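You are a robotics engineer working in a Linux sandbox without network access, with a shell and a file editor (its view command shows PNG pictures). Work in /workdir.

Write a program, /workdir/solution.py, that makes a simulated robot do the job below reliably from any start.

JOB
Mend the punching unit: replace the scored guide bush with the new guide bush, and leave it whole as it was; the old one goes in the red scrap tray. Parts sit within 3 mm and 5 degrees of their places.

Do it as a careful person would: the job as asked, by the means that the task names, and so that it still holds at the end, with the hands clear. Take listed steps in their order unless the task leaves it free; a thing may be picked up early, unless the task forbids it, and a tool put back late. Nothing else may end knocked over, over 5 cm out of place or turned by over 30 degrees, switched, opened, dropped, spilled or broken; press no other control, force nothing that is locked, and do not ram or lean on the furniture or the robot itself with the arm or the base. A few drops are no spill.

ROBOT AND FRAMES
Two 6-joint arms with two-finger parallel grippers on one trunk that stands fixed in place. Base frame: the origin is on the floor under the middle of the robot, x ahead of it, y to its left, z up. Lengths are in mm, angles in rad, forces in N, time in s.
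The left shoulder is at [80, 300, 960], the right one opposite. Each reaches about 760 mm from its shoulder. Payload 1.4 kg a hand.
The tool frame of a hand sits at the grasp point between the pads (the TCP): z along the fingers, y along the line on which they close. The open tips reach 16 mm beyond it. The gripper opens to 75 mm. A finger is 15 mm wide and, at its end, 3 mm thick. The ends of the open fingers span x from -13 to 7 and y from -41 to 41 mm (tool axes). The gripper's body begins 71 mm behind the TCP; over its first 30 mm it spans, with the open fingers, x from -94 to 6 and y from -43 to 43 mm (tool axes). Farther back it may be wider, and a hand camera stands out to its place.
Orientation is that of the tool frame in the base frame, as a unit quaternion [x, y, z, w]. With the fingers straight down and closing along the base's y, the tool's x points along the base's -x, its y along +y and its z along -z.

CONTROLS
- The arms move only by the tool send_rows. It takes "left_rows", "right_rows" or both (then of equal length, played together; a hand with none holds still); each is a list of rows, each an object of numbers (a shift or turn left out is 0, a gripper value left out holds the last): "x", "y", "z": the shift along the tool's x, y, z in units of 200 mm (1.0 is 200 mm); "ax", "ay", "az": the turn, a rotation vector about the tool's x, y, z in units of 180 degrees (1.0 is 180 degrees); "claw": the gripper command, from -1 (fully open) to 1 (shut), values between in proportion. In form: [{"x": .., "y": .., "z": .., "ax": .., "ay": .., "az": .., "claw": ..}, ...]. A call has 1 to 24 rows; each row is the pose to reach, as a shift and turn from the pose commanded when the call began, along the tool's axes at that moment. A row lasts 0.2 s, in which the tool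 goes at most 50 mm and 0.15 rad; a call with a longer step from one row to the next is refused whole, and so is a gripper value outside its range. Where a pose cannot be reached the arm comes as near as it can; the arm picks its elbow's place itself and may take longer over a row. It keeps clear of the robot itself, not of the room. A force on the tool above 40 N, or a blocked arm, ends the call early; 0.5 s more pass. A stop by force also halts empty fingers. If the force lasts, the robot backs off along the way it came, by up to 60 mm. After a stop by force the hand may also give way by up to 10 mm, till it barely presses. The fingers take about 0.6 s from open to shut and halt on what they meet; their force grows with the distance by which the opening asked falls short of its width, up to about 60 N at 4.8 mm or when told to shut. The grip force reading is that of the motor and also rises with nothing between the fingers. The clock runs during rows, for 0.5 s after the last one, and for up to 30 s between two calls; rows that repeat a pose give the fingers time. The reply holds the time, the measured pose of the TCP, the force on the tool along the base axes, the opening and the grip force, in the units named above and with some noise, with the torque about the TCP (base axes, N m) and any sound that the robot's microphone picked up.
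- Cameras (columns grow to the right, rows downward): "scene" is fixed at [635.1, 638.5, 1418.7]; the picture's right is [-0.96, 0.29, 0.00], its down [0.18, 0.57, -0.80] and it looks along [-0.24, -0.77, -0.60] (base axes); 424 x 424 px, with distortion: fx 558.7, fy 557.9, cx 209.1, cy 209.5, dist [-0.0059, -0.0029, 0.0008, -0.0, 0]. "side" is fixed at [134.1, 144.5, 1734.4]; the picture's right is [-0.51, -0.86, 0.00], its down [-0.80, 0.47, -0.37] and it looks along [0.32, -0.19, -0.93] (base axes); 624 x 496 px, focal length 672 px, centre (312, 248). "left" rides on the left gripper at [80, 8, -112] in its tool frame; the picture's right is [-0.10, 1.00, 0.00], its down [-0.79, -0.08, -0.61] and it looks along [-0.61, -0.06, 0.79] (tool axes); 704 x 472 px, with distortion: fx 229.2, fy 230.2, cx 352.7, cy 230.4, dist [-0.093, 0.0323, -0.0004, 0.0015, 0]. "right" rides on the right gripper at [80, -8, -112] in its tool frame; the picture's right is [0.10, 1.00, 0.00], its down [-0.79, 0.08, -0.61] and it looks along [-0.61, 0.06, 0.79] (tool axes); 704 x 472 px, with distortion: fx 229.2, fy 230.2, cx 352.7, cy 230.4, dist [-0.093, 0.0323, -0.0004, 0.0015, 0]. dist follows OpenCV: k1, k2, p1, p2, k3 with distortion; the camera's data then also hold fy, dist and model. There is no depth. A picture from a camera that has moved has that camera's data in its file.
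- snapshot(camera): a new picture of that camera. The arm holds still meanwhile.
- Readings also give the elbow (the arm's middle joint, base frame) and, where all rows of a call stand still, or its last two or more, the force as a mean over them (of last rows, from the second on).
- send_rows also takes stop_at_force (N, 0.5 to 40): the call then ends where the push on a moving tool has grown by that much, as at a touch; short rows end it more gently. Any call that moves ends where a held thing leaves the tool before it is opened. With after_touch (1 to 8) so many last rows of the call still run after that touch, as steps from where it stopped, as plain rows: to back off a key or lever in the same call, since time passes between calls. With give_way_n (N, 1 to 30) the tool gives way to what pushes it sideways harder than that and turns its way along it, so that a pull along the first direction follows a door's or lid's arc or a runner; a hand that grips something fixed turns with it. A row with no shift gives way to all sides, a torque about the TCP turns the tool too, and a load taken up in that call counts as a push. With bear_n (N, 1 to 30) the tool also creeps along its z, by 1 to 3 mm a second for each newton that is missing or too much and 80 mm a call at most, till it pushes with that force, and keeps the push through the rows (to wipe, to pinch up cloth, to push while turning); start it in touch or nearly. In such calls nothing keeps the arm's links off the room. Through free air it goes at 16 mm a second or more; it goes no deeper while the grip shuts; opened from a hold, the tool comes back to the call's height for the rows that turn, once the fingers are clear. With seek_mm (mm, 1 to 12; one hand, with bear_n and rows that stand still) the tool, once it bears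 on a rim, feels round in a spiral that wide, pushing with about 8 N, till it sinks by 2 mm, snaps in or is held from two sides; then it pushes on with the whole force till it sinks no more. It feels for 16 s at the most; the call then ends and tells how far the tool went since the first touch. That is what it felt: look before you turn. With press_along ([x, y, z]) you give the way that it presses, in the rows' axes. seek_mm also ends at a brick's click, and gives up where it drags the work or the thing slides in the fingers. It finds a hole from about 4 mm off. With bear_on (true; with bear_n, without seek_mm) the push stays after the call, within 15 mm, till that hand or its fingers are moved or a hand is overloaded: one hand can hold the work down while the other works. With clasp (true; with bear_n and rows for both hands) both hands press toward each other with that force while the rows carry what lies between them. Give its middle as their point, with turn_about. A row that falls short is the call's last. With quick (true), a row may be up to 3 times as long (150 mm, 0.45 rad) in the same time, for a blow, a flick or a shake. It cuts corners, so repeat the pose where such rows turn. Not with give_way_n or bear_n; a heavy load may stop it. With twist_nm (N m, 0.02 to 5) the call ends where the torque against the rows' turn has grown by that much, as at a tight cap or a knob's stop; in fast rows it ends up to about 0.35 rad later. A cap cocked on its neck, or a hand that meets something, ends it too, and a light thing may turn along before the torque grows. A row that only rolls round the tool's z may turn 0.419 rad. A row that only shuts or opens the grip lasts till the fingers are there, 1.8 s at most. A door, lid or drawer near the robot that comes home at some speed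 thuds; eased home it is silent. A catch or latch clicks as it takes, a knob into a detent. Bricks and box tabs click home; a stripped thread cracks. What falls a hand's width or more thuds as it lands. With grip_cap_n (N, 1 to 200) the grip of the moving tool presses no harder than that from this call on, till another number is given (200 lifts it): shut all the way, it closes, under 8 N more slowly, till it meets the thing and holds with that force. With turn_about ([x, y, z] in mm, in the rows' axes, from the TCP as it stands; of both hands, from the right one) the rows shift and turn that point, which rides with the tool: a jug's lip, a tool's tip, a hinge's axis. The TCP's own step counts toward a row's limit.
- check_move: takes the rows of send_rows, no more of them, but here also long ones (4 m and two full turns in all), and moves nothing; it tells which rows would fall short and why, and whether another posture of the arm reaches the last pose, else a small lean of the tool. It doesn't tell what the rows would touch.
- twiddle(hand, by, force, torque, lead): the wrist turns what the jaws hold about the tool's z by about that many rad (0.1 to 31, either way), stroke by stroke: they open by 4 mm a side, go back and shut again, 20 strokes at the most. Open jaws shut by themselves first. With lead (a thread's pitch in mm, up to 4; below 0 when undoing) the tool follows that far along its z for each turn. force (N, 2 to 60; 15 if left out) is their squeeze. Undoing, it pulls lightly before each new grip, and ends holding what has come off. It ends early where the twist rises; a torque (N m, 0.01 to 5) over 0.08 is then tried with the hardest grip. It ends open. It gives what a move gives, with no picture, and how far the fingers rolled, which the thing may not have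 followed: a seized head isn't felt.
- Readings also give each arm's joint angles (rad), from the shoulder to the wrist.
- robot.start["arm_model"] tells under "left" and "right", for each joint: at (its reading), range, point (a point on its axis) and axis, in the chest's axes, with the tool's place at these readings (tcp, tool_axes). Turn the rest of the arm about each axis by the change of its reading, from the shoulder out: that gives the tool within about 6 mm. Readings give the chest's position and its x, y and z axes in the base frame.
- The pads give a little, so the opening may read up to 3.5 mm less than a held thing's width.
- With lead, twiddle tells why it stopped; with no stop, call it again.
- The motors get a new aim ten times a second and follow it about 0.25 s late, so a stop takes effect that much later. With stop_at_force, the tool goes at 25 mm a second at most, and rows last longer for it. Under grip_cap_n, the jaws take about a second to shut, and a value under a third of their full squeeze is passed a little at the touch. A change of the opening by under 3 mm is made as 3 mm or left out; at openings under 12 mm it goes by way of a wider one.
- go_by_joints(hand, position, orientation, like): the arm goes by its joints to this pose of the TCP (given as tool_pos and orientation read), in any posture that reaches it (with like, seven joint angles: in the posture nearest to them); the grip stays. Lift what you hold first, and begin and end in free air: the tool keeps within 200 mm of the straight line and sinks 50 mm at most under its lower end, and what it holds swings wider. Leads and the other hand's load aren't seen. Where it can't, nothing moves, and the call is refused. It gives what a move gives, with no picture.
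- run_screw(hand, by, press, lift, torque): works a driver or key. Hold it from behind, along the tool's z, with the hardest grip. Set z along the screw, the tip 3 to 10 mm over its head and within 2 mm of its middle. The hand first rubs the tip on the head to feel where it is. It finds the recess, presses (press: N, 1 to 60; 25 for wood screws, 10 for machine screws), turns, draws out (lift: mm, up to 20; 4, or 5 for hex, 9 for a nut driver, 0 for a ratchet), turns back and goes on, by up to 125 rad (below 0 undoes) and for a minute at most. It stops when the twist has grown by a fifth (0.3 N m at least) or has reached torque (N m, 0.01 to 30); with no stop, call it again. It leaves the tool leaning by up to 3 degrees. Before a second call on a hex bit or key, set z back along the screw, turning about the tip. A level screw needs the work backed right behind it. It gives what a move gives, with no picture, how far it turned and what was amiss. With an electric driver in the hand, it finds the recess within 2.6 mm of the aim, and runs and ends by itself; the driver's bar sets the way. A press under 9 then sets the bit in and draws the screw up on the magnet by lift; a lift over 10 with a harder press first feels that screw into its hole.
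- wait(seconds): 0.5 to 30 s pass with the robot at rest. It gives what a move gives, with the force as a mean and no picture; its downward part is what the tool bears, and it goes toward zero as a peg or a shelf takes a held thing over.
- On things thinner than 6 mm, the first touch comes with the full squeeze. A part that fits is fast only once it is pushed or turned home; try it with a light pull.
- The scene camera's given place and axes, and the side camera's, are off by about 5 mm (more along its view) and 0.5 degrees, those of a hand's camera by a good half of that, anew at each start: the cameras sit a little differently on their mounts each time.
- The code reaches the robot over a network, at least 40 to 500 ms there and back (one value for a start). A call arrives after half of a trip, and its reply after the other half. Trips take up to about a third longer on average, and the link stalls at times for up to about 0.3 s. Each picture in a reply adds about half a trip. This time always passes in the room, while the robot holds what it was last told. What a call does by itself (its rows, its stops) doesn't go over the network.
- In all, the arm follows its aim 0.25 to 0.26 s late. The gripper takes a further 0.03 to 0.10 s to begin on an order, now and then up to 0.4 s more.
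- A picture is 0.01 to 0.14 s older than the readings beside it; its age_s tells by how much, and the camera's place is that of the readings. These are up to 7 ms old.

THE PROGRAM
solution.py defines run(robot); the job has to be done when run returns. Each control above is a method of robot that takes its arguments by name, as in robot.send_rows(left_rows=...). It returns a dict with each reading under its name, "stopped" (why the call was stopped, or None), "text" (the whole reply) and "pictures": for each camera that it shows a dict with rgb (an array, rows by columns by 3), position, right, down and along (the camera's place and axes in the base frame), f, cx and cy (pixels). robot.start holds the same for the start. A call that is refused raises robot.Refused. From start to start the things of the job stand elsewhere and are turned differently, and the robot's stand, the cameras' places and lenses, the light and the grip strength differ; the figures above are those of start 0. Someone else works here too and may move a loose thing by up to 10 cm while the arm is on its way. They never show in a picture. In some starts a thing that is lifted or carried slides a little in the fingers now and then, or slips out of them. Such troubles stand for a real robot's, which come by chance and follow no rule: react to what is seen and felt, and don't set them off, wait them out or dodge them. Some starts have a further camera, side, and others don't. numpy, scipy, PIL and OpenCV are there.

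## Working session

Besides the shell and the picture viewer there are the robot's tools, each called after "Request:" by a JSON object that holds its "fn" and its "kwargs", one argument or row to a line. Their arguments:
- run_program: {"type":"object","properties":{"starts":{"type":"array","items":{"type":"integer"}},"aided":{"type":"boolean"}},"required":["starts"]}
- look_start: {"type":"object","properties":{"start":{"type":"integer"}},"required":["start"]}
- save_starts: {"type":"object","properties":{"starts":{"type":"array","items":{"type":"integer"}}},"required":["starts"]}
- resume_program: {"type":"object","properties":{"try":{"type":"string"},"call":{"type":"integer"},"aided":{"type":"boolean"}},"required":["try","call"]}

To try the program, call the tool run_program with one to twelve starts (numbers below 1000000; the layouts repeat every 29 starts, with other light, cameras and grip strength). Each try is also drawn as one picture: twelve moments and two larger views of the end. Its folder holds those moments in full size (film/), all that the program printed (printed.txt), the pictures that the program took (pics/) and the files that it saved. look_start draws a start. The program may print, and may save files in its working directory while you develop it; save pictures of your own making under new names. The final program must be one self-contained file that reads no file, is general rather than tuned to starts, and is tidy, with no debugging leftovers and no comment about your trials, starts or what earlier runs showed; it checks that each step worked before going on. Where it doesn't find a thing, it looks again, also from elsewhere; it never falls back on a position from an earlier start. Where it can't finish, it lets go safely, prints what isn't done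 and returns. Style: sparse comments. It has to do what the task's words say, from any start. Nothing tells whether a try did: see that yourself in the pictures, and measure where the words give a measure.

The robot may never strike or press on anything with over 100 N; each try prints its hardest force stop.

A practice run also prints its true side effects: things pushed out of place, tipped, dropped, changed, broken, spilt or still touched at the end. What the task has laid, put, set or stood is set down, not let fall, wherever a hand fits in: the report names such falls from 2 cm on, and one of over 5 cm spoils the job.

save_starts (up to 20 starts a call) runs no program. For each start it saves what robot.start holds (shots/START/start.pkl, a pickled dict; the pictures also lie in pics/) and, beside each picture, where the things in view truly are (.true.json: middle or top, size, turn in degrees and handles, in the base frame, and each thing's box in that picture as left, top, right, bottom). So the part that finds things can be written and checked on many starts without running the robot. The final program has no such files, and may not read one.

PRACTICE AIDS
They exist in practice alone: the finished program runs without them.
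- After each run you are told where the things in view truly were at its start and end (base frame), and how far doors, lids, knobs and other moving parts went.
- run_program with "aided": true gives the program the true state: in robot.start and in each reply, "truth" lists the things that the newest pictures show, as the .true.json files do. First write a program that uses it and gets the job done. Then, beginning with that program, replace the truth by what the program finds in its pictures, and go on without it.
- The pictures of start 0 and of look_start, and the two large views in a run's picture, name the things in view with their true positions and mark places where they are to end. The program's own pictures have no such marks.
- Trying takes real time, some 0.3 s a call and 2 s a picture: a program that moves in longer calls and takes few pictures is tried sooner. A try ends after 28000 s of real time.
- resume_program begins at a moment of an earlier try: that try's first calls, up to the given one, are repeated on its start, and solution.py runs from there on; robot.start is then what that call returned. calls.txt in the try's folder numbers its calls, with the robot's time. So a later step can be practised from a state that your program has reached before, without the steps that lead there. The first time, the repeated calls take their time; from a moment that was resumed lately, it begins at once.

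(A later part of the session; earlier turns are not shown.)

```bash
cd /workdir && sed -n 1,360p dev/p4_job.py
```

```text
SEAT, SPIGOT, BORE, MOUTH = vec(0, 0, 44), vec(0, 0, 92), vec(0, 0, 46), vec(0, 0, 99)
# Places to put a part aside: on the frame, or on the bench before it.
SITES = [vec(0, y, TOP) for y in (105, 118, 80, 55)] + [vec(-80, y, 0) for y in (60, 0, 120)]
OUTLOOKS = [vec(x, y, 0) for x, y in ((0, 0), (30, -150), (0, 150), (110, 50), (-80, -60), (0, -230), (0, 300))]
AREAS = [vec(x, y, 0) for x, y in ((-40, 50), (-20, -150), (-20, 230), (90, 50))]
# Where the pads meet the waist of a part that lies.
PAD = vec(-1, 0, 7)
WRIST = np.array([45 * R[0] + vec(x, 0, z) for x, z in ((-40, -166), (0, -240)) for R in yaws(45)])
# With the fingers pitched up farther than this, the camera looks over the frame.
STEEP = rad(62)
COMPASS = np.column_stack([R[0] for R in yaws(15)])


def grip_pose(shape, base, heading, pitch):
    R = lean(heading, pitch)
    x = 1 + 4 * np.sin(pitch)
    return base + Z * (shape.level + (7 - x) * np.sin(pitch)) - R @ vec(x, 0, 16), R


def in_unit(part):
    return part.upright() and norm(part.p[:2]) < 3


def is_home(part):
    return norm(part.p - part.home) < 0.1


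class Finder:
    """Keeps track of where everything is."""

    def __init__(self, robot):
        self.frame, self.block, self.tray = Thing("frame", FRAME), Thing("tool block", BLOCK), Thing("scrap tray", TRAY)
        self.old, self.new = Thing("scored bush", OLD_BUSH, SEAT, DARK), Thing("new bush", NEW_BUSH, SEAT, YELLOW)
        self.spring, self.punch = Thing("spring", SPRING, SPIGOT, RED), Thing("punch", PUNCH, BORE, DARK)
        self.things = [self.frame, self.block, self.tray, self.old, self.new, self.spring, self.punch]
        self.frame.p, self.old.p, self.spring.p, self.punch.p = np.zeros(3), SEAT, SPIGOT, BORE
        self.hands = [Hand(robot, side, self.things) for side in ("left", "right")]
        # After a failure, chance varies the grip.
        self.hand, self.failures, self.chance = None, 0, np.random.default_rng(0)
        robot.job = self  #D

    def others(self, part):
        return [thing for thing in self.things if thing is not part and thing.p is not None]

    def ground(self, P, part, margin=0):
        """The height of whatever lies under each point, the part itself left out."""
        return np.max([(thing.aside(P) < margin) * (TRAY_FLOOR if thing is self.tray else thing.top())
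                       for thing in self.others(part)], 0)

    def find_unit(self):
        for pitch, swing in ((25, 0), (40, 0), (25, 25), (25, -25), (10, 0)):
            sightings = []
            for hand in [self.hand] if self.hand else self.hands:
                hand.stand_by(rad(swing), rad(pitch))
            for hand in [self.hand] if self.hand else self.hands:
                pic = hand.snapshot()
                hand.place(pic, np.zeros(10))
                hand.note(pic, 'lookout')  #D
                fit = seek_unit(pic, lambda P: behind_hand(pic.eye, (P - pic.tcp) @ pic.axes, hand.gap))
                if fit:
                    middle = pic.on_level(pic.project(fit.p + fit.R @ (60 * Z)), BENCH + 60)[0]
                    sightings.append((fit.count * fit.share, bearing(fit.R[:, 0]), *middle[:2], BENCH))
            if sightings:
                place = vec(*max(sightings)[1:])
                self.hand = self.hand or min(self.hands, key=lambda hand: norm(hand.shoulder - place[1:]))
                self.hand.settle(place)
                return
        raise Trouble("the punching unit was not found")

    def view(self, target, short=140, height=290, swing=0):
        hand = self.hand
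        heading = hand.heading(target) + rad(swing)
        short = min(short, norm(hand.outward(target)) - 200)
        hand.travel(target * (1, 1, 0) + turn(heading) @ vec(-short, 0, height), lean(heading, rad(15)))
        return hand.look()

    def look(self):
        """A look; if the frame should be in sight and isn't, it is sought from higher up and then all over the bench."""
        hand = self.hand
        pic = hand.look()
        if not pic.placed and self.frame.aside(pic.tcp) < 25 and pitch_of(pic.axes) < STEEP:
            pose = hand.planned()
            if not self.view(np.zeros(3)).placed:
                self.find_unit()
                self.view(np.zeros(3))
            hand.travel(*pose)
            pic = hand.look()
        return pic

    def spot(self, thing, pic, reach=15, centre=None):
        fit = seek(pic, thing, thing.p if centre is None else centre, reach, self.hand.hider(pic, thing))
        if fit:
            thing.R, thing.p = fit.R, fit.p
        return fit is not None

    def find(self, *things):
        """Looks from one place after another until all these things are seen standing on the bench."""
        targets, missing = [thing.p for thing in things if thing.p is not None], list(things)
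        for target in targets + OUTLOOKS:
            with suppress(Missed):
                pic = self.view(target)
                if pic.placed:
                    missing = [thing for thing in missing if not self.spot(thing, pic, 320, vec(0, 120 if thing is self.tray else -40, 0))]
            if not missing:
                return
        raise Trouble("not found: " + ", ".join(thing.name for thing in missing))

    def sees(self, part, pic):
        hand = self.hand
        if in_unit(part):
            return pic.placed
        seen = self.spot(part, pic, 15 if part.p[2] < 1 or not pic.placed else 6)
        if seen and not pic.placed and not part.upright():
            # With the frame out of sight, the part's size tells how high the hand is.
            fit = fit_pose(pic, part.shape.outline, part.R, part.p, spread(5, (0.01, 0.01, 3)), None, hand.hider(pic, part))
            pic.log['notes'].append(('height', round(fit.share, 2), fit.p - part.p))  #D
            if abs(fit.p[2] - part.p[2]) > 2.5:
                hand.state[2] -= 0.7 * (fit.p[2] - part.p[2])
                hand.place(pic, hand.state)
                self.spot(part, pic)
        return seen

    def head_lift(self, pic):
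        """How far the punch's head stands above its collar."""
        punch = self.punch
        return slid(pic, HEAD, punch.R, punch.p + 90 * punch.R[:, 2], (-2, 22))

    def check(self, part):
        """Makes sure that the part has stayed as it was left."""
        pic = self.hand.look()
        if in_unit(part):
            there = abs(self.head_lift(pic) if part is self.punch else slid(pic, part.shape, I3, part.p, (-8, 20), self.hand.hider(pic, part))) < 2.5
        else:
            there = self.spot(part, pic, 6)
        if not there:
            raise Astray(f"the {part.name} has not stayed in its place")

    def views(self, target, part):
        for swing, short in ((0, 40), (-55, 40), (55, 40), (25, 110), (-25, 110), (-85, 70), (85, 70)):
            with suppress(Missed):
                pic = self.view(target, short, 190, swing)
                if pic.placed:
                    yield pic, self.hand.hider(pic, part)

    def recover(self, part):
        """Finds a part that fell or was moved, however it lies, looking at each area from three sides."""
        shape, last = BARE_PUNCH if part is self.punch else part.whole, part.waist()
        holes, most, place = part.home + np.arange(0, 56, 2)[:, None] * Z, 1.18, None
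        if part is self.punch:
            holes = np.vstack([holes, grid(self.block.p + 6 * Z, 104, 3)])
        for target in [last] + AREAS:
            views = list(islice(self.views(target, part), 3)) if most < 1.4 else []
            if views:
                merit, R, p = seek_fallen(views, shape, part.hue, target, lambda P: self.ground(P, part, -2), holes)
                if merit > most:
                    most, place = merit, (R, p, views)
        if place is None:
            raise Trouble(f"the {part.name} was not found again")
        self.adopt(part, *place)

    def adopt(self, part, R, p, views):
        if part is self.spring:
            # Its ends look alike; what topples points away from where it stood.
            away = unit((p + 17 * R[:, 2] - part.waist()) * (1, 1, 0))
            if R[:, 2] @ (part.R[:, 2] + away / 2 + 2 * abs(R[2, 2]) * Z) < 0:
                R, p = R @ rot(X * np.pi), p + SPRING.high * R[:, 2]
        if R[2, 2] > 0.99:
            pic, R, level = views[-1][0], I3, self.ground(p, part, -2)
            if norm(p - part.home) < 3:
                p = part.home
            elif norm(p[:2]) > 10 and abs(p[2] - level) < 9:
                p = pic.on_level(pic.project(p), level)[0]
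        if part is self.punch and R[2, 2] > 0.97 and p[2] < 12:
            self.block.p = (p + 27 * R[:, 2]) * (1, 1, 0)
            self.block.R = next(sweep(views[0][0], BLOCK.outline, self.block.p[None], yaws(4), 1.5, views[0][1]), (0, self.block.R))[1]
            part.shape, R, p = COLLAR, I3, self.block.p + BLOCK.high * Z
        elif part is self.punch:
            collar = min(slid(pic, COLLAR, R, p, (0, 81), hidden) for pic, hidden in views)
            if collar == np.inf:
                raise Trouble("the collar has come off the punch")
            part.shape = punch_shape(collar)
        part.R, part.p = R, p
        LOG.append(('found', part.name, p, R[:, 2], part.shape.waist))  #D


class Grip:
    """A way to take a part: across its axis at a distance from its foot, or else by its two ends."""

    def __init__(self, part, heading, pitch, at=None, width=None):
        self.part, self.heading, self.pitch = part, heading, pitch
        self.at, self.width = at or part.shape.waist, width or 2 * part.shape.radius
        self.by_ends = width == part.shape.high
        self.opening = self.width + (22 if part.upright() else 16)

    def pose(self):
        part = self.part
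        if part.upright():
            return grip_pose(part.shape, part.p, self.heading, self.pitch)
        way = np.cross(part.R[:, 2], Z) if self.by_ends else part.R[:, 2]
        R = lean(bearing(way * (way @ turn(self.heading)[:, 0])), self.pitch)
        return part.p + self.at * part.R[:, 2] - R @ PAD, R


class Handler(Finder):
    """Grips, carries and sets down the parts."""

    def overhang(self, P):
        """How far the points stand out beyond the arm and the things on the bench, where there may be a wall."""
        free = [((thing.p + thing.shape.hull @ thing.R.T) @ COMPASS).max(0) + (65 if thing.home is None else 15) for thing in self.others(None)]
        free.append(100 - self.hand.outward(np.zeros(3)) @ COMPASS)
        return max(0, ((P @ COMPASS).max(0) - np.max(free, 0)).max())

    def strain(self, part, p, R, lift, opening):
        """The cost of a pose for the open hand: little room round it, or no reach there or higher up."""
        if not (self.hand.reaches(p, R) and self.hand.reaches(p + lift * Z, R)):
            return 1000
        P = hand_points(opening) @ R.T + p
        low = P[:, 2].min()
        room = min([15, low + 10] + [thing.gap_to(P).min() for thing in self.others(part) if thing.top() > low + 1])
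        caution = 0.03 * self.overhang(np.vstack([P, WRIST @ R.T + p])) ** 2 + self.chance.uniform(0, 12)
        return 0.3 * (15 - room) ** 2 + 20 * max(0, 1 - room) + self.failures * caution

    def best_way(self, part, shape, base, lift, pitch):
        """(cost, heading) for holding the part upright at base."""
        ways = []
        for swing in range(-60, 61, 15):
            heading = self.hand.heading(base) + rad(swing)
            p, R = grip_pose(shape, base, heading, pitch)
            edges = shape.rims[::6, :3] + base
            edges = edges[edges[:, 2] > p[2] - 45]
            hidden = np.any([thing.hides(p + R @ self.hand.cam_t + 10 * Z, edges) for thing in self.others(part)], 0).mean()
            ways.append((self.strain(part, p, R, lift, 2 * shape.radius + 22) + 0.15 * abs(swing) + 25 * hidden, heading))
        return min(ways)

    def free_sites(self, part, radius):
        return [site for site in SITES if self.ground(site, part, radius + 4) < site[2] + 1]

    def free_site(self, part):
        return (self.free_sites(part, part.shape.radius) + SITES)[0]

    def close_in(self, grip):
        """Brings the open fingers down round the part, by sight. A miss that repeats is allowed for."""
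        hand, part, axes = self.hand, grip.part, turn(grip.heading)
        miss, drift, held_up = Z, np.zeros(3), 0
        for k in range(5):
            R = grip.pose()[1]
            if miss[2] > 0 or norm(miss[:2] / (2.2, 2.8)) > 1:
                hand.move(grip.pose()[0] + drift + 14 * Z, R)
                if not self.sees(part, hand.look()):
                    raise Astray(f"the {part.name} is not where it was")
                hand.move(grip.pose()[0] + drift + 9 * Z, R)
            hand.descend(grip.pose()[0] + drift, R)
            pic = hand.look()
            self.sees(part, pic)
            miss = (grip.pose()[0] - pic.tcp) @ axes
            LOG.append(('miss', part.name, k, miss))  #D
            held_up += miss[2] < -7
            if held_up > 1 or norm(miss / ((2.4, 3, 2.2) if part.upright() else (3, 4, 4))) < 1:
                break
            if k:
                drift = np.clip(drift + 0.7 * axes @ miss, (-5, -5, 0), (5, 5, 0))
        if norm(miss / ((3.5, 4, 3) if part.upright() else (6, 6, 7))) > 1:
            raise Missed(f"the fingers did not get round the {part.name}")

    def grasp(self, grip):
        hand, part, planned = self.hand, grip.part, grip.part.p
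        hand.travel(*grip.pose(), grip.opening)
        if not self.sees(part, self.look()):
            raise Astray(f"the {part.name} is not where it was")
        if norm(part.p - planned) > 12:
            raise Missed(f"the {part.name} has moved")
        self.close_in(grip)
        hand.jaws(0)
        if abs(hand.gap + 1 - grip.width) > 2.5:
            hand.jaws(grip.opening)
            raise Astray(f"the {part.name} could not be gripped")
        # The jaws centre the part and square it up.
        pic = hand.look()
        middle, axis = (part.p + grip.at * part.R[:, 2] - pic.tcp) @ pic.axes * (1, 0, 1), part.R[:, 2] @ pic.axes
        part.in_R = rot(-X * np.pi / 2 * np.sign(axis[1]) if grip.by_ends else Y * np.arctan2(axis[0], axis[2]))
        part.in_p = middle - (part.whole.waist - part.shape.waist + grip.at) * part.in_R[:, 2]
        part.shape, part.width, hand.held = part.whole, hand.gap, part
        hand.place(pic, hand.state)

    def pick(self, part, goal, lift, liked):
        """Grips a standing part with a lean that also suits the goal."""
        if self.hand.held:
            return
        plans = []
        for pitch in rad(np.arange(10, 46, 4)):
            cost, heading = self.best_way(part, part.shape, part.p, lift, pitch)
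            cost += self.best_way(part, part.whole, goal, lift if goal[2] > 10 or part is self.punch else 5, pitch)[0]
            plans.append((cost + 0.4 * abs(np.degrees(pitch) - liked), heading, pitch))
        LOG.append(('plan', part.name, min(plans)))  #D
        self.grasp(Grip(part, *min(plans)[1:]))

    def way_to(self, base, lift):
        part = self.hand.held
        return self.best_way(part, part.shape, base, lift, self.hand.upright_pitch())[1]

    def watch(self):
        """A look that also finds how the held part sits in the fingers."""
        hand, part = self.hand, self.hand.held
        pic = self.look() if hand.foot()[2] > self.ground(hand.foot(), part) + 15 else hand.look()
        hidden = hand.hider(pic, part)
        fit = fit_pose(pic, part.shape.outline, part.R, part.p, spread((2, 2, 0.1), (0.5, 0.5, 0.01)), None, hidden)
        pic.log['notes'].append(('held', round(fit.share, 2), fit.count, (fit.p - part.p).round(1), np.degrees(fit.x[3:]).round(1)))  #D
        fit.R = part.R
        if fit.share < 0.66 or norm(fit.p - part.p) > 2.4:
            other = seek_slid(pic, part, hidden)
            pic.log['notes'].append(('slid', round(other.share, 2), other.count, (other.p - part.p).round(1), np.degrees(rotvec(other.R @ part.R.T)).round(1)))  #D
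            fit = other if other.share > fit.share - 0.02 else fit
        if fit.share > 0.6:
            part.in_R, part.in_p = pic.axes.T @ fit.R, pic.axes.T @ (fit.p - pic.tcp)
            hand.place(pic, hand.state)
        return pic

    def carry(self, base, heading, gain=0.5):
        hand = self.hand
        R = hand.eased(*hand.carry_pose(base, heading))
        hand.move(base - R @ hand.held.in_p, R, gain=gain)

    def lift(self):
        """Draws the held part straight up until it is clear of what it stood in."""
        hand = self.hand
        base, heading = hand.foot(), heading_of(hand.planned()[1])
        height = max(self.ground(base, hand.held, 8) + 17, base[2] + 5)
        for z in np.linspace(base[2], height, int((height - base[2]) / 30) + 2)[1:]:
            self.carry(vec(*base[:2], z), heading)
        self.watch()

    def bring(self, base, heading, holder=None):
        """Carries the part to 12 mm above base, which is given from the holder's place if there is one."""
        hand = self.hand
        for _ in range(3):
            hand.travel(*hand.carry_pose(base + (holder.p if holder else 0), heading))
            pic = self.watch()
            if holder and not self.spot(holder, pic):
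                self.find(holder)
                continue
            goal = base + (holder.p if holder else 0)
            self.carry(goal + 16 * Z, heading)
            self.carry(goal + 12 * Z, heading)
            return goal
        raise Trouble(f"the {holder.name} was lost from sight")

    def set_down(self, p, R):
        """Lowers the hand to about this pose, until the part bears on what is under it, and lets go."""
        hand = self.hand
        hand.move(p + 4 * Z, R)
        for _ in range(8):
            z = hand.pose()[0][2]
            hand.bear(vec(*p[:2], z), R, -2.2 * Z, 3)
            if hand.pose()[0][2] > z - 0.8 and z < p[2] + 3:
                break
        self.release()

    def stand(self, base, heading):
```

```bash
cd /workdir && sed -n 360,700p dev/p4_job.py
```

```text
    def stand(self, base, heading):
        part = self.hand.held
        self.set_down(*self.hand.carry_pose(base, heading))
        part.R, part.p = I3, vec(*part.p[:2], base[2])

    def release(self):
        hand, part = self.hand, self.hand.held
        hand.look()
        hand.relax()
        hand.held = None
        hand.jaws(min(part.width + 23, 75))

    def put_aside(self, site):
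        heading = self.way_to(site, 40)
        self.stand(self.bring(site, heading), heading)

    def fallen_grips(self, part):
        """Yields the grips on a part that lies or leans, each with a cost and the way (1, -1 or 0) that its axis runs."""
        shape, axis = part.shape, part.R[:, 2]
        for way, pitch in product((1, -1), rad(np.arange(-45, 64, 6))):
            heading, cost = bearing(way * axis), 40 * (pitch - 0.25) ** 2
            yield Grip(part, heading, pitch), cost, way
            if part.home is SEAT and lean(heading, pitch)[:, 2] @ axis > 0:
                yield Grip(part, heading, pitch, 10, 24), cost + 20, way
            if part is not self.punch and abs(axis[2]) < 0.25:
                yield Grip(part, heading + np.pi / 2, pitch, shape.high / 2, shape.high), cost + 30, 0

    def pick_fallen(self, part, ends):
        """Grips a fallen part so that the hand can put it at one of the ends (site, tilt, cost); gives that site and the tool's axes."""
        hand, plans = self.hand, []
        for grip, first, way in self.fallen_grips(part):
            first += self.strain(part, *grip.pose(), 30, grip.opening)
            swung = (grip.heading - hand.heading(part.p) + np.pi) % (2 * np.pi) - np.pi
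            for (site, tilt, cost), swing in product(ends, rad(np.arange(-105, 106, 15))):
                end = grip.pitch + way * (np.arccos(part.R[2, 2]) - tilt)
                # A hanging punch can only be seen, and so be threaded, with the camera under the hand.
                suits = way > 0 if site is BORE else way or tilt == part.whole.lying
                if suits and first < 1000 and -1.1 < end < 1.6 and abs(swing - swung) < 2.6:
                    # What is laid down again is best left across the arm.
                    cost += 40 * abs(np.sin(swing + way * np.pi / 2)) if tilt > 1 else 8 * abs(swing)
                    plans.append((first + cost + 12 * end ** 2 + 5 * abs(swing - swung), grip, site, tilt, lean(hand.heading(site) + swing, end)))
        best = 900, None
        for cost, grip, site, tilt, R in sorted(plans, key=lambda plan: plan[0]):
            if cost < best[0]:
                at = part.whole.waist - part.shape.waist + grip.at
                p = site + Z * ((at * Z - part.whole.hull) @ rot(Y * tilt)[2]).max() - R @ PAD
                cost += self.strain(part, p, R, 105 if site is BORE else 30, grip.opening)
                best = (cost, (grip, site, R)) if cost < best[0] else best
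        if best[1] is None:
            raise Trouble(f"the {part.name} lies where it can't be gripped")
        grip, site, R = best[1]
        LOG.append(('turn', part.name, round(best[0]), grip.at, grip.width, round(np.degrees(grip.heading - hand.heading(part.p))), round(np.degrees(grip.pitch)), site, round(np.degrees(bearing(np.cross(R[:, 1], Z)) - hand.heading(site))), round(np.degrees(np.arctan2(-R[2, 0], -R[2, 2])))))  #D
        self.grasp(grip)
        return site, R

    def lay(self, site, R):
        """Sets the held part down over the site with the tool turned to R, and sees how it has come to rest."""
        hand, part = self.hand, self.hand.held

        def pose():
            hull = (part.shape.hull @ part.in_R.T + part.in_p) @ R.T
            return site - vec(*hull.mean(0)[:2], hull[:, 2].min()), R

        if pitch_of(R) > STEEP:
            with suppress(Missed):
                hand.travel(pose()[0] - 45 * turn(heading_of(R)) @ X, lean(heading_of(R), STEEP - 0.1))
                hand.look()
        hand.travel(*pose())
        self.watch()
        hand.move(pose()[0] + 12 * Z, R)
        hand.look()
        self.set_down(*pose())
        hand.rise(part.shape.high)
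        self.recover(part)


class Job(Handler):
    def __init__(self, robot):
        super().__init__(robot)
        self.steps = {"take out the punch and its collar": (self.punch, self.park_punch, self.is_aside),
                      "take off the spring": (self.spring, self.park_spring, self.is_aside),
                      "put the scored bush in the scrap tray": (self.old, self.scrap_old, self.is_scrapped),
                      "fit the new bush": (self.new, self.fit_new, is_home),
                      "put back the spring": (self.spring, self.refit_spring, is_home),
                      "put back the punch and its collar": (self.punch, self.refit_punch, is_home)}

    def is_aside(self, part):
        return norm(part.waist()[:2]) > 60 and (part.upright() if part is self.spring else self.frame.aside(part.waist()) > 0)

    def is_scrapped(self, part):
        return self.tray.aside(part.waist()) < -8 and part.waist()[2] < 55

    def rub(self, mouth, heading, depth, firming):
        """Slides the part lightly to and fro on the rim, along the jaws' line where the grip is stiff, until it is in by depth."""
        hand, axes = self.hand, turn(heading)
        self.carry(mouth + 6 * Z, heading)
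        self.watch()
        for height in (4, 2, 0):
            self.carry(mouth + height * Z, heading, 0.5 if height else 0)
        hand.bear(*hand.carry_pose(mouth, heading), -1.8 * Z, 2)
        strokes, outward = {1: 1.5, -1: 1.5}, 0.0
        for k in range(44):
            out, _, z = (hand.foot() - mouth) @ axes
            LOG.append(('rub', k, (hand.foot() - mouth) @ axes))  #D
            if z < -depth or abs(out) > 7:
                break
            way, sunk = (-1) ** k, max(0, -z - depth + 2.2)
            lane = 0 if sunk else -(1.2 + k / 12) * np.sin(0.4 * k)
            outward = 0.7 * outward if sunk else np.clip(outward + 0.1 * (lane - out), -1.2, 1.2)
            force = axes @ vec(outward + 0.12 * lane, way * strokes[way], -1.8 - 0.8 * sunk - min(firming * k, 4))
            hand.bear(*hand.carry_pose(mouth + z * Z, heading), force)
            swing = way * (hand.foot() - mouth) @ axes[:, 1]
            strokes[way] = np.clip(strokes[way] + np.clip(0.16 * (4 - swing), -1, 0.5), 0.5, 3.5)
        return z < 1.8 - depth

    def wring(self, height, angle, pace, force, most):
        """Twists the part to and fro in the seat under a growing pull or push until its foot is at this height."""
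        hand, way = self.hand, np.sign(force)
        heading, force, heights = heading_of(hand.planned()[1]), abs(force), []
        for k in range(80):
            z = hand.foot()[2]
            LOG.append(('wring', k, hand.foot(), force))  #D
            heights.append(way * z)
            if way * (z - height) > 0 or k > 30 and heights[-1] < heights[-16] + 1:
                break
            hand.bear(*hand.carry_pose(z * Z, heading + rad(angle) * (-1) ** k), way * force * Z, 6)
            force = np.clip(force + np.clip(0.6 * (pace - way * (hand.foot()[2] - z)), -4, 1.5), 3, most)
            if k % 4 == 3:
                hand.look()
        return way * (z - height) > 0

    def insert(self, part, mouth, depth, firming):
        hand = self.hand
        self.pick(part, part.home, 50, 18)
        heading = self.way_to(part.home, 50)
        entered = in_unit(part) and part.p[2] < mouth[2] - depth
        # A steep grip gets one try; then the part is put aside, where it can be gripped better.
        for out in (0, -2, 2, -1) if hand.upright_pitch() < rad(31) else (0,):
            if not entered:
                hand.relax()
                self.lift()
                self.bring(mouth, heading)
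                entered = self.rub(mouth + turn(heading) @ X * out, heading, depth, firming)
        if not entered:
            hand.relax()
            self.lift()
            self.put_aside(self.free_site(part))
            raise Missed(f"the {part.name} would not go in")
        home = self.wring(part.home[2] + 1.5, 8, 3, -4, 24)
        hand.bear(*hand.carry_pose(part.home, heading), -14 * Z)
        self.release()
        part.R, part.p = I3, part.home
        if not home:
            raise Astray(f"the {part.name} would not go home")

    def thread(self, mouth, heading, holder=None):
        """Dips the hanging punch at one spot after another until its tip enters the hole."""
        hand, punch = self.hand, self.punch
        for k in range(4 if holder else 14):
            spot = mouth + turn(2.4 * k) @ X * 0.6 * np.sqrt(k)
            self.carry(spot + 8 * Z, heading, 0.25)
            self.carry(spot + 6 * Z, heading)
            pic = self.watch() if holder else hand.look()
            if holder and self.spot(holder, pic, 4):
                spot, mouth = spot + holder.p - mouth * (1, 1, 0), holder.p + mouth * Z
            for height in (4, 2, 0, -2, -7):
                self.carry(spot + height * Z, heading, 0.5 if height > 0 else 0)
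            if self.tip_depth(mouth) > 1.8:
                self.carry(vec(*punch.p[:2], mouth[2] - 15), heading, 0)
                if self.tip_depth(mouth) > 6:
                    return True
            self.carry(spot + 12 * Z, heading, 0.25)
        return False

    def tip_depth(self, mouth):
        lift = self.head_lift(self.hand.look())
        return mouth[2] - self.punch.p[2] - lift

    def lower_collar(self, base, heading):
        hand = self.hand
        for z in np.linspace(hand.foot()[2], base[2] + 8, 4)[1:]:
            self.carry(vec(*base[:2], z), heading, 0.3)
        hand.look()
        self.stand(base, heading)

    def park_punch(self):
        punch, block = self.punch, self.block
        self.pick(punch, block.p - 50 * Z, 105, 20)
        self.lift()
        for _ in range(5):
            heading = self.way_to(block.p - 50 * Z, 105)
            if self.thread(self.bring(BLOCK.high * Z, heading, block), heading, block):
                self.lower_collar(block.p - 50 * Z, heading)
                punch.shape, punch.p = COLLAR, block.p + BLOCK.high * Z
                return
        raise Trouble("the punch would not go into the tool block")

    def park_spring(self):
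        site = self.free_site(self.spring)
        self.pick(self.spring, site, 35, 20)
        self.lift()
        self.put_aside(site)

    def scrap_old(self):
        hand, old, tray = self.hand, self.old, self.tray
        inward = tray.R.T @ turn(hand.heading(tray.p)) @ -X
        spot = tray.R @ np.clip(60 * inward, (-30, -18, 0), (30, 18, 0)) + TRAY_FLOOR * Z
        self.pick(old, tray.p + spot, 60, 14)
        if in_unit(old) and not self.wring(TOP + 2, 19, 1.5, 5, 14):
            self.release()
            raise Astray("the scored bush would not come out")
        hand.relax()
        self.lift()
        heading = self.way_to(tray.p + spot, 5)
        self.stand(self.bring(spot, heading, tray), heading)

    def fit_new(self):
        self.insert(self.new, TOP * Z, 7, 0)

    def refit_spring(self):
        self.insert(self.spring, MOUTH, 4, 0.2)

    def refit_punch(self):
        self.pick(self.punch, BORE, 105, 20)
        self.lift()
        self.lower_punch(self.way_to(BORE, 105))

    def lower_punch(self, heading):
        hand, top = self.hand, self.spring.top()
        for _ in range(4):
            self.bring(top * Z, heading)
            self.watch()
            hand.descend(*hand.carry_pose((top + 2) * Z, heading))
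            self.carry(MOUTH + 14 * Z, heading)
            if self.thread(MOUTH, heading):
                self.lower_collar(BORE, heading)
                self.punch.p = BORE
                return
            self.lift()
        raise Trouble("the punch would not go into the bush")

    def raise_fallen(self, part):
        """Stands up a part that lies, or else lays it down where that can be done. The scored bush may lie in the tray."""
        shape = part.whole
        ends = [(site, shape.lying, 200) for site in self.free_sites(part, shape.high * 0.8) if site[2] == 0]
        if part is self.old:
            self.find(self.tray)
            ends = [(self.tray.p + TRAY_FLOOR * Z, tilt, cost) for tilt, cost in ((0, 0), (shape.lying, 0), (2, 60))]
        elif part is self.punch:
            ends.append((BORE, 0, 0))
        else:
            ends += [(site, rad(tilt), 2 * tilt) for site in self.free_sites(part, shape.radius) for tilt in (0, 8)]
        site, R = self.pick_fallen(part, ends)
        if site is BORE:
            self.lower_punch(heading_of(R))
            self.check(part)
        else:
            self.lay(site, R)

    def see_to(self, part, step, done):
        """Repeats a step, and finds and picks up the part if it went astray, until it is seen where it belongs."""
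        for _ in range(10):
            try:
                if part.upright():
                    step()
                    self.check(part)
                elif self.hand.held:
                    self.lay(self.free_site(part), self.hand.planned()[1])
                else:
                    self.raise_fallen(part)
            except (Missed, Astray) as failure:
                LOG.append(('astray', str(failure)))  #D
                self.failures += 1
                if isinstance(failure, Astray):
                    self.recover(part)
            if done(part) and not self.hand.held:
                self.failures = 0
                return
        raise Trouble(f"the {part.name} could not be put in its place")

    def let_go(self):
        """Sets down what is still held and takes the hand clear."""
        hand = self.hand
        with suppress(Trouble):
            if hand and hand.held:
                hand.relax()
                self.lift()
                part = hand.held
                self.put_aside(self.block.p + self.block.R @ vec(WIDE_HOLE, 0, -50) if part is self.punch else self.free_site(part))
        with suppress(Trouble):
            if hand:
                hand.held = None
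                hand.jaws(min(hand.gap + 20, 75))
                hand.rise(60)

    def work(self):
        self.find_unit()
        self.find(self.new, self.block, self.tray)
        for name, (part, step, done) in list(self.steps.items()):
            try:
                self.see_to(part, step, done)
                del self.steps[name]
            except Trouble as trouble:
                # The unit can still be mended if the scored bush is lost once it is out.
                if part is not self.old or in_unit(part):
                    raise
                print("Trouble:", trouble)
                self.let_go()
        self.view(np.zeros(3))


def run(robot):
    robot = Tape(robot)  #D
    job = Job(robot)
    try:
        job.work()
    except (Trouble, robot.Refused) as trouble:
        print("Trouble:", trouble)
        job.let_go()
    finally:  #D
        pickle.dump(LOG, open('log.pkl', 'wb')); robot.save()  #D
    if job.steps:
        print("Not done:", "; ".join(job.steps))
```

```bash
cd /workdir; cat dev/build.py dev/ed.py dev/off.py dev/xd.py dev/xp.py dev/xt.py; ls runs | tail -30
```

```text
import sys,re
parts=['p1_core','p2_shapes','p3_hand','p4_job']
if sys.argv[1]!='final': parts=parts+['tape']+sys.argv[2:]
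s=''.join(open(f'/workdir/dev/{p}.py').read() for p in parts)
if sys.argv[1]=='final':
    s=''.join(l for l in s.splitlines(True) if not l.rstrip().endswith('#D'))
    s=re.sub(r'\n{4,}','\n\n\n',s)
open('/workdir/solution.py','w').write(s); compile(s,'solution.py','exec'); print(len(s.splitlines()),'lines')
def sub(f,a,b,n=1):
    f='/workdir/dev/'+{'1':'p1_core','2':'p2_shapes','3':'p3_hand','4':'p4_job'}.get(f,f)+'.py'
    s=open(f).read(); assert s.count(a)==n,(f,a,s.count(a)); open(f,'w').write(s.replace(a,b))
import sys
src=''.join(open(f'/workdir/dev/{p}.py').read() for p in ('p1_core','p2_shapes','p3_hand','p4_job','tape'))
exec(src)
exec(open('/workdir/dev/lib.py').read().split('\n',2)[2])
class Fake:
    pass
def job_at(run,n):
    return restore(Fake(),run,n)
DROPS.update({'spring':1,'scored bush':1,'new bush':1})


DROPS.update({'punch': 1})
def run(robot):
    robot = Tape(robot); job = Job(robot)
    try:
        job.find_unit(); job.find(job.new, job.block, job.tray)
        try: job.park_punch()
        except Astray: pass
        job.hand.jaws(75)
        for target in (job.punch.p, AREAS[1]): list(islice(job.views(target, job.punch), 3))
    except Trouble as t:
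        print('Trouble', t)
    finally:
        pickle.dump(LOG, open('log.pkl', 'wb')); robot.save()


def run(robot):
    robot = Tape(robot); job = Job(robot)
    rng = np.random.default_rng(int(robot.start['pictures']['scene']['rgb'].astype(int).sum()))
    try:
        job.find_unit(); job.find(job.new, job.block, job.tray)
        new, hand = job.new, job.hand; first = new.p.copy()
        for trial in range(5):
            for _ in range(300):
                site = first + turn(rng.uniform(0, 6.3)) @ X * rng.uniform(30, 85)
                a = rng.uniform(0, 6.3); end = site + 45 * turn(a) @ X
                if all(t.aside(s) > 22 for t in job.others(new) for s in (site, end)) and min(site[0], end[0]) > -95 and max(site[0], end[0]) < 75 and min(site[1], end[1]) > -275: break
            job.failures = 0; job.pick(new, site, 40, 18); job.lift(); job.failures = 1
            h = job.way_to(site, 30); p, R = hand.carry_pose(site + 3 * Z, h)
            Q = rot(turn(a) @ Y * rad(22)); p, R = site + Q @ (p - site) + 6 * Z, Q @ R
            R = hand.eased(p, R); hand.travel(p, R); hand.look(); hand.move(p, R); hand.look(); hand.held = None; hand.jaws(75); hand.jaws(75); hand.rise(60)
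            LOG.append(('drop', 'new bush', end))
            try:
                job.recover(new)
                if not new.upright(): job.see_to(new, None, lambda part: part.upright())
                LOG.append(('astray', 'TRIAL OK'))
            except Trouble as t:
                LOG.append(('astray', 'TRIAL FAILED ' + str(t))); break
    except Trouble as t:
        print('Trouble', t)
    finally:
        pickle.dump(LOG, open('log.pkl', 'wb')); robot.save()
031_start86
032_start13
032_start24
032_start8
033_start10
033_start8
034_start10
034_start11
034_start14
034_start15
034_start19
034_start21
034_start23
034_start26
035_start1
035_start12
035_start13
035_start2
035_start20
035_start5
035_start6
035_start7
036_start30
036_start31
036_start34
036_start35
036_start36
036_start37
036_start41
036_start42
```

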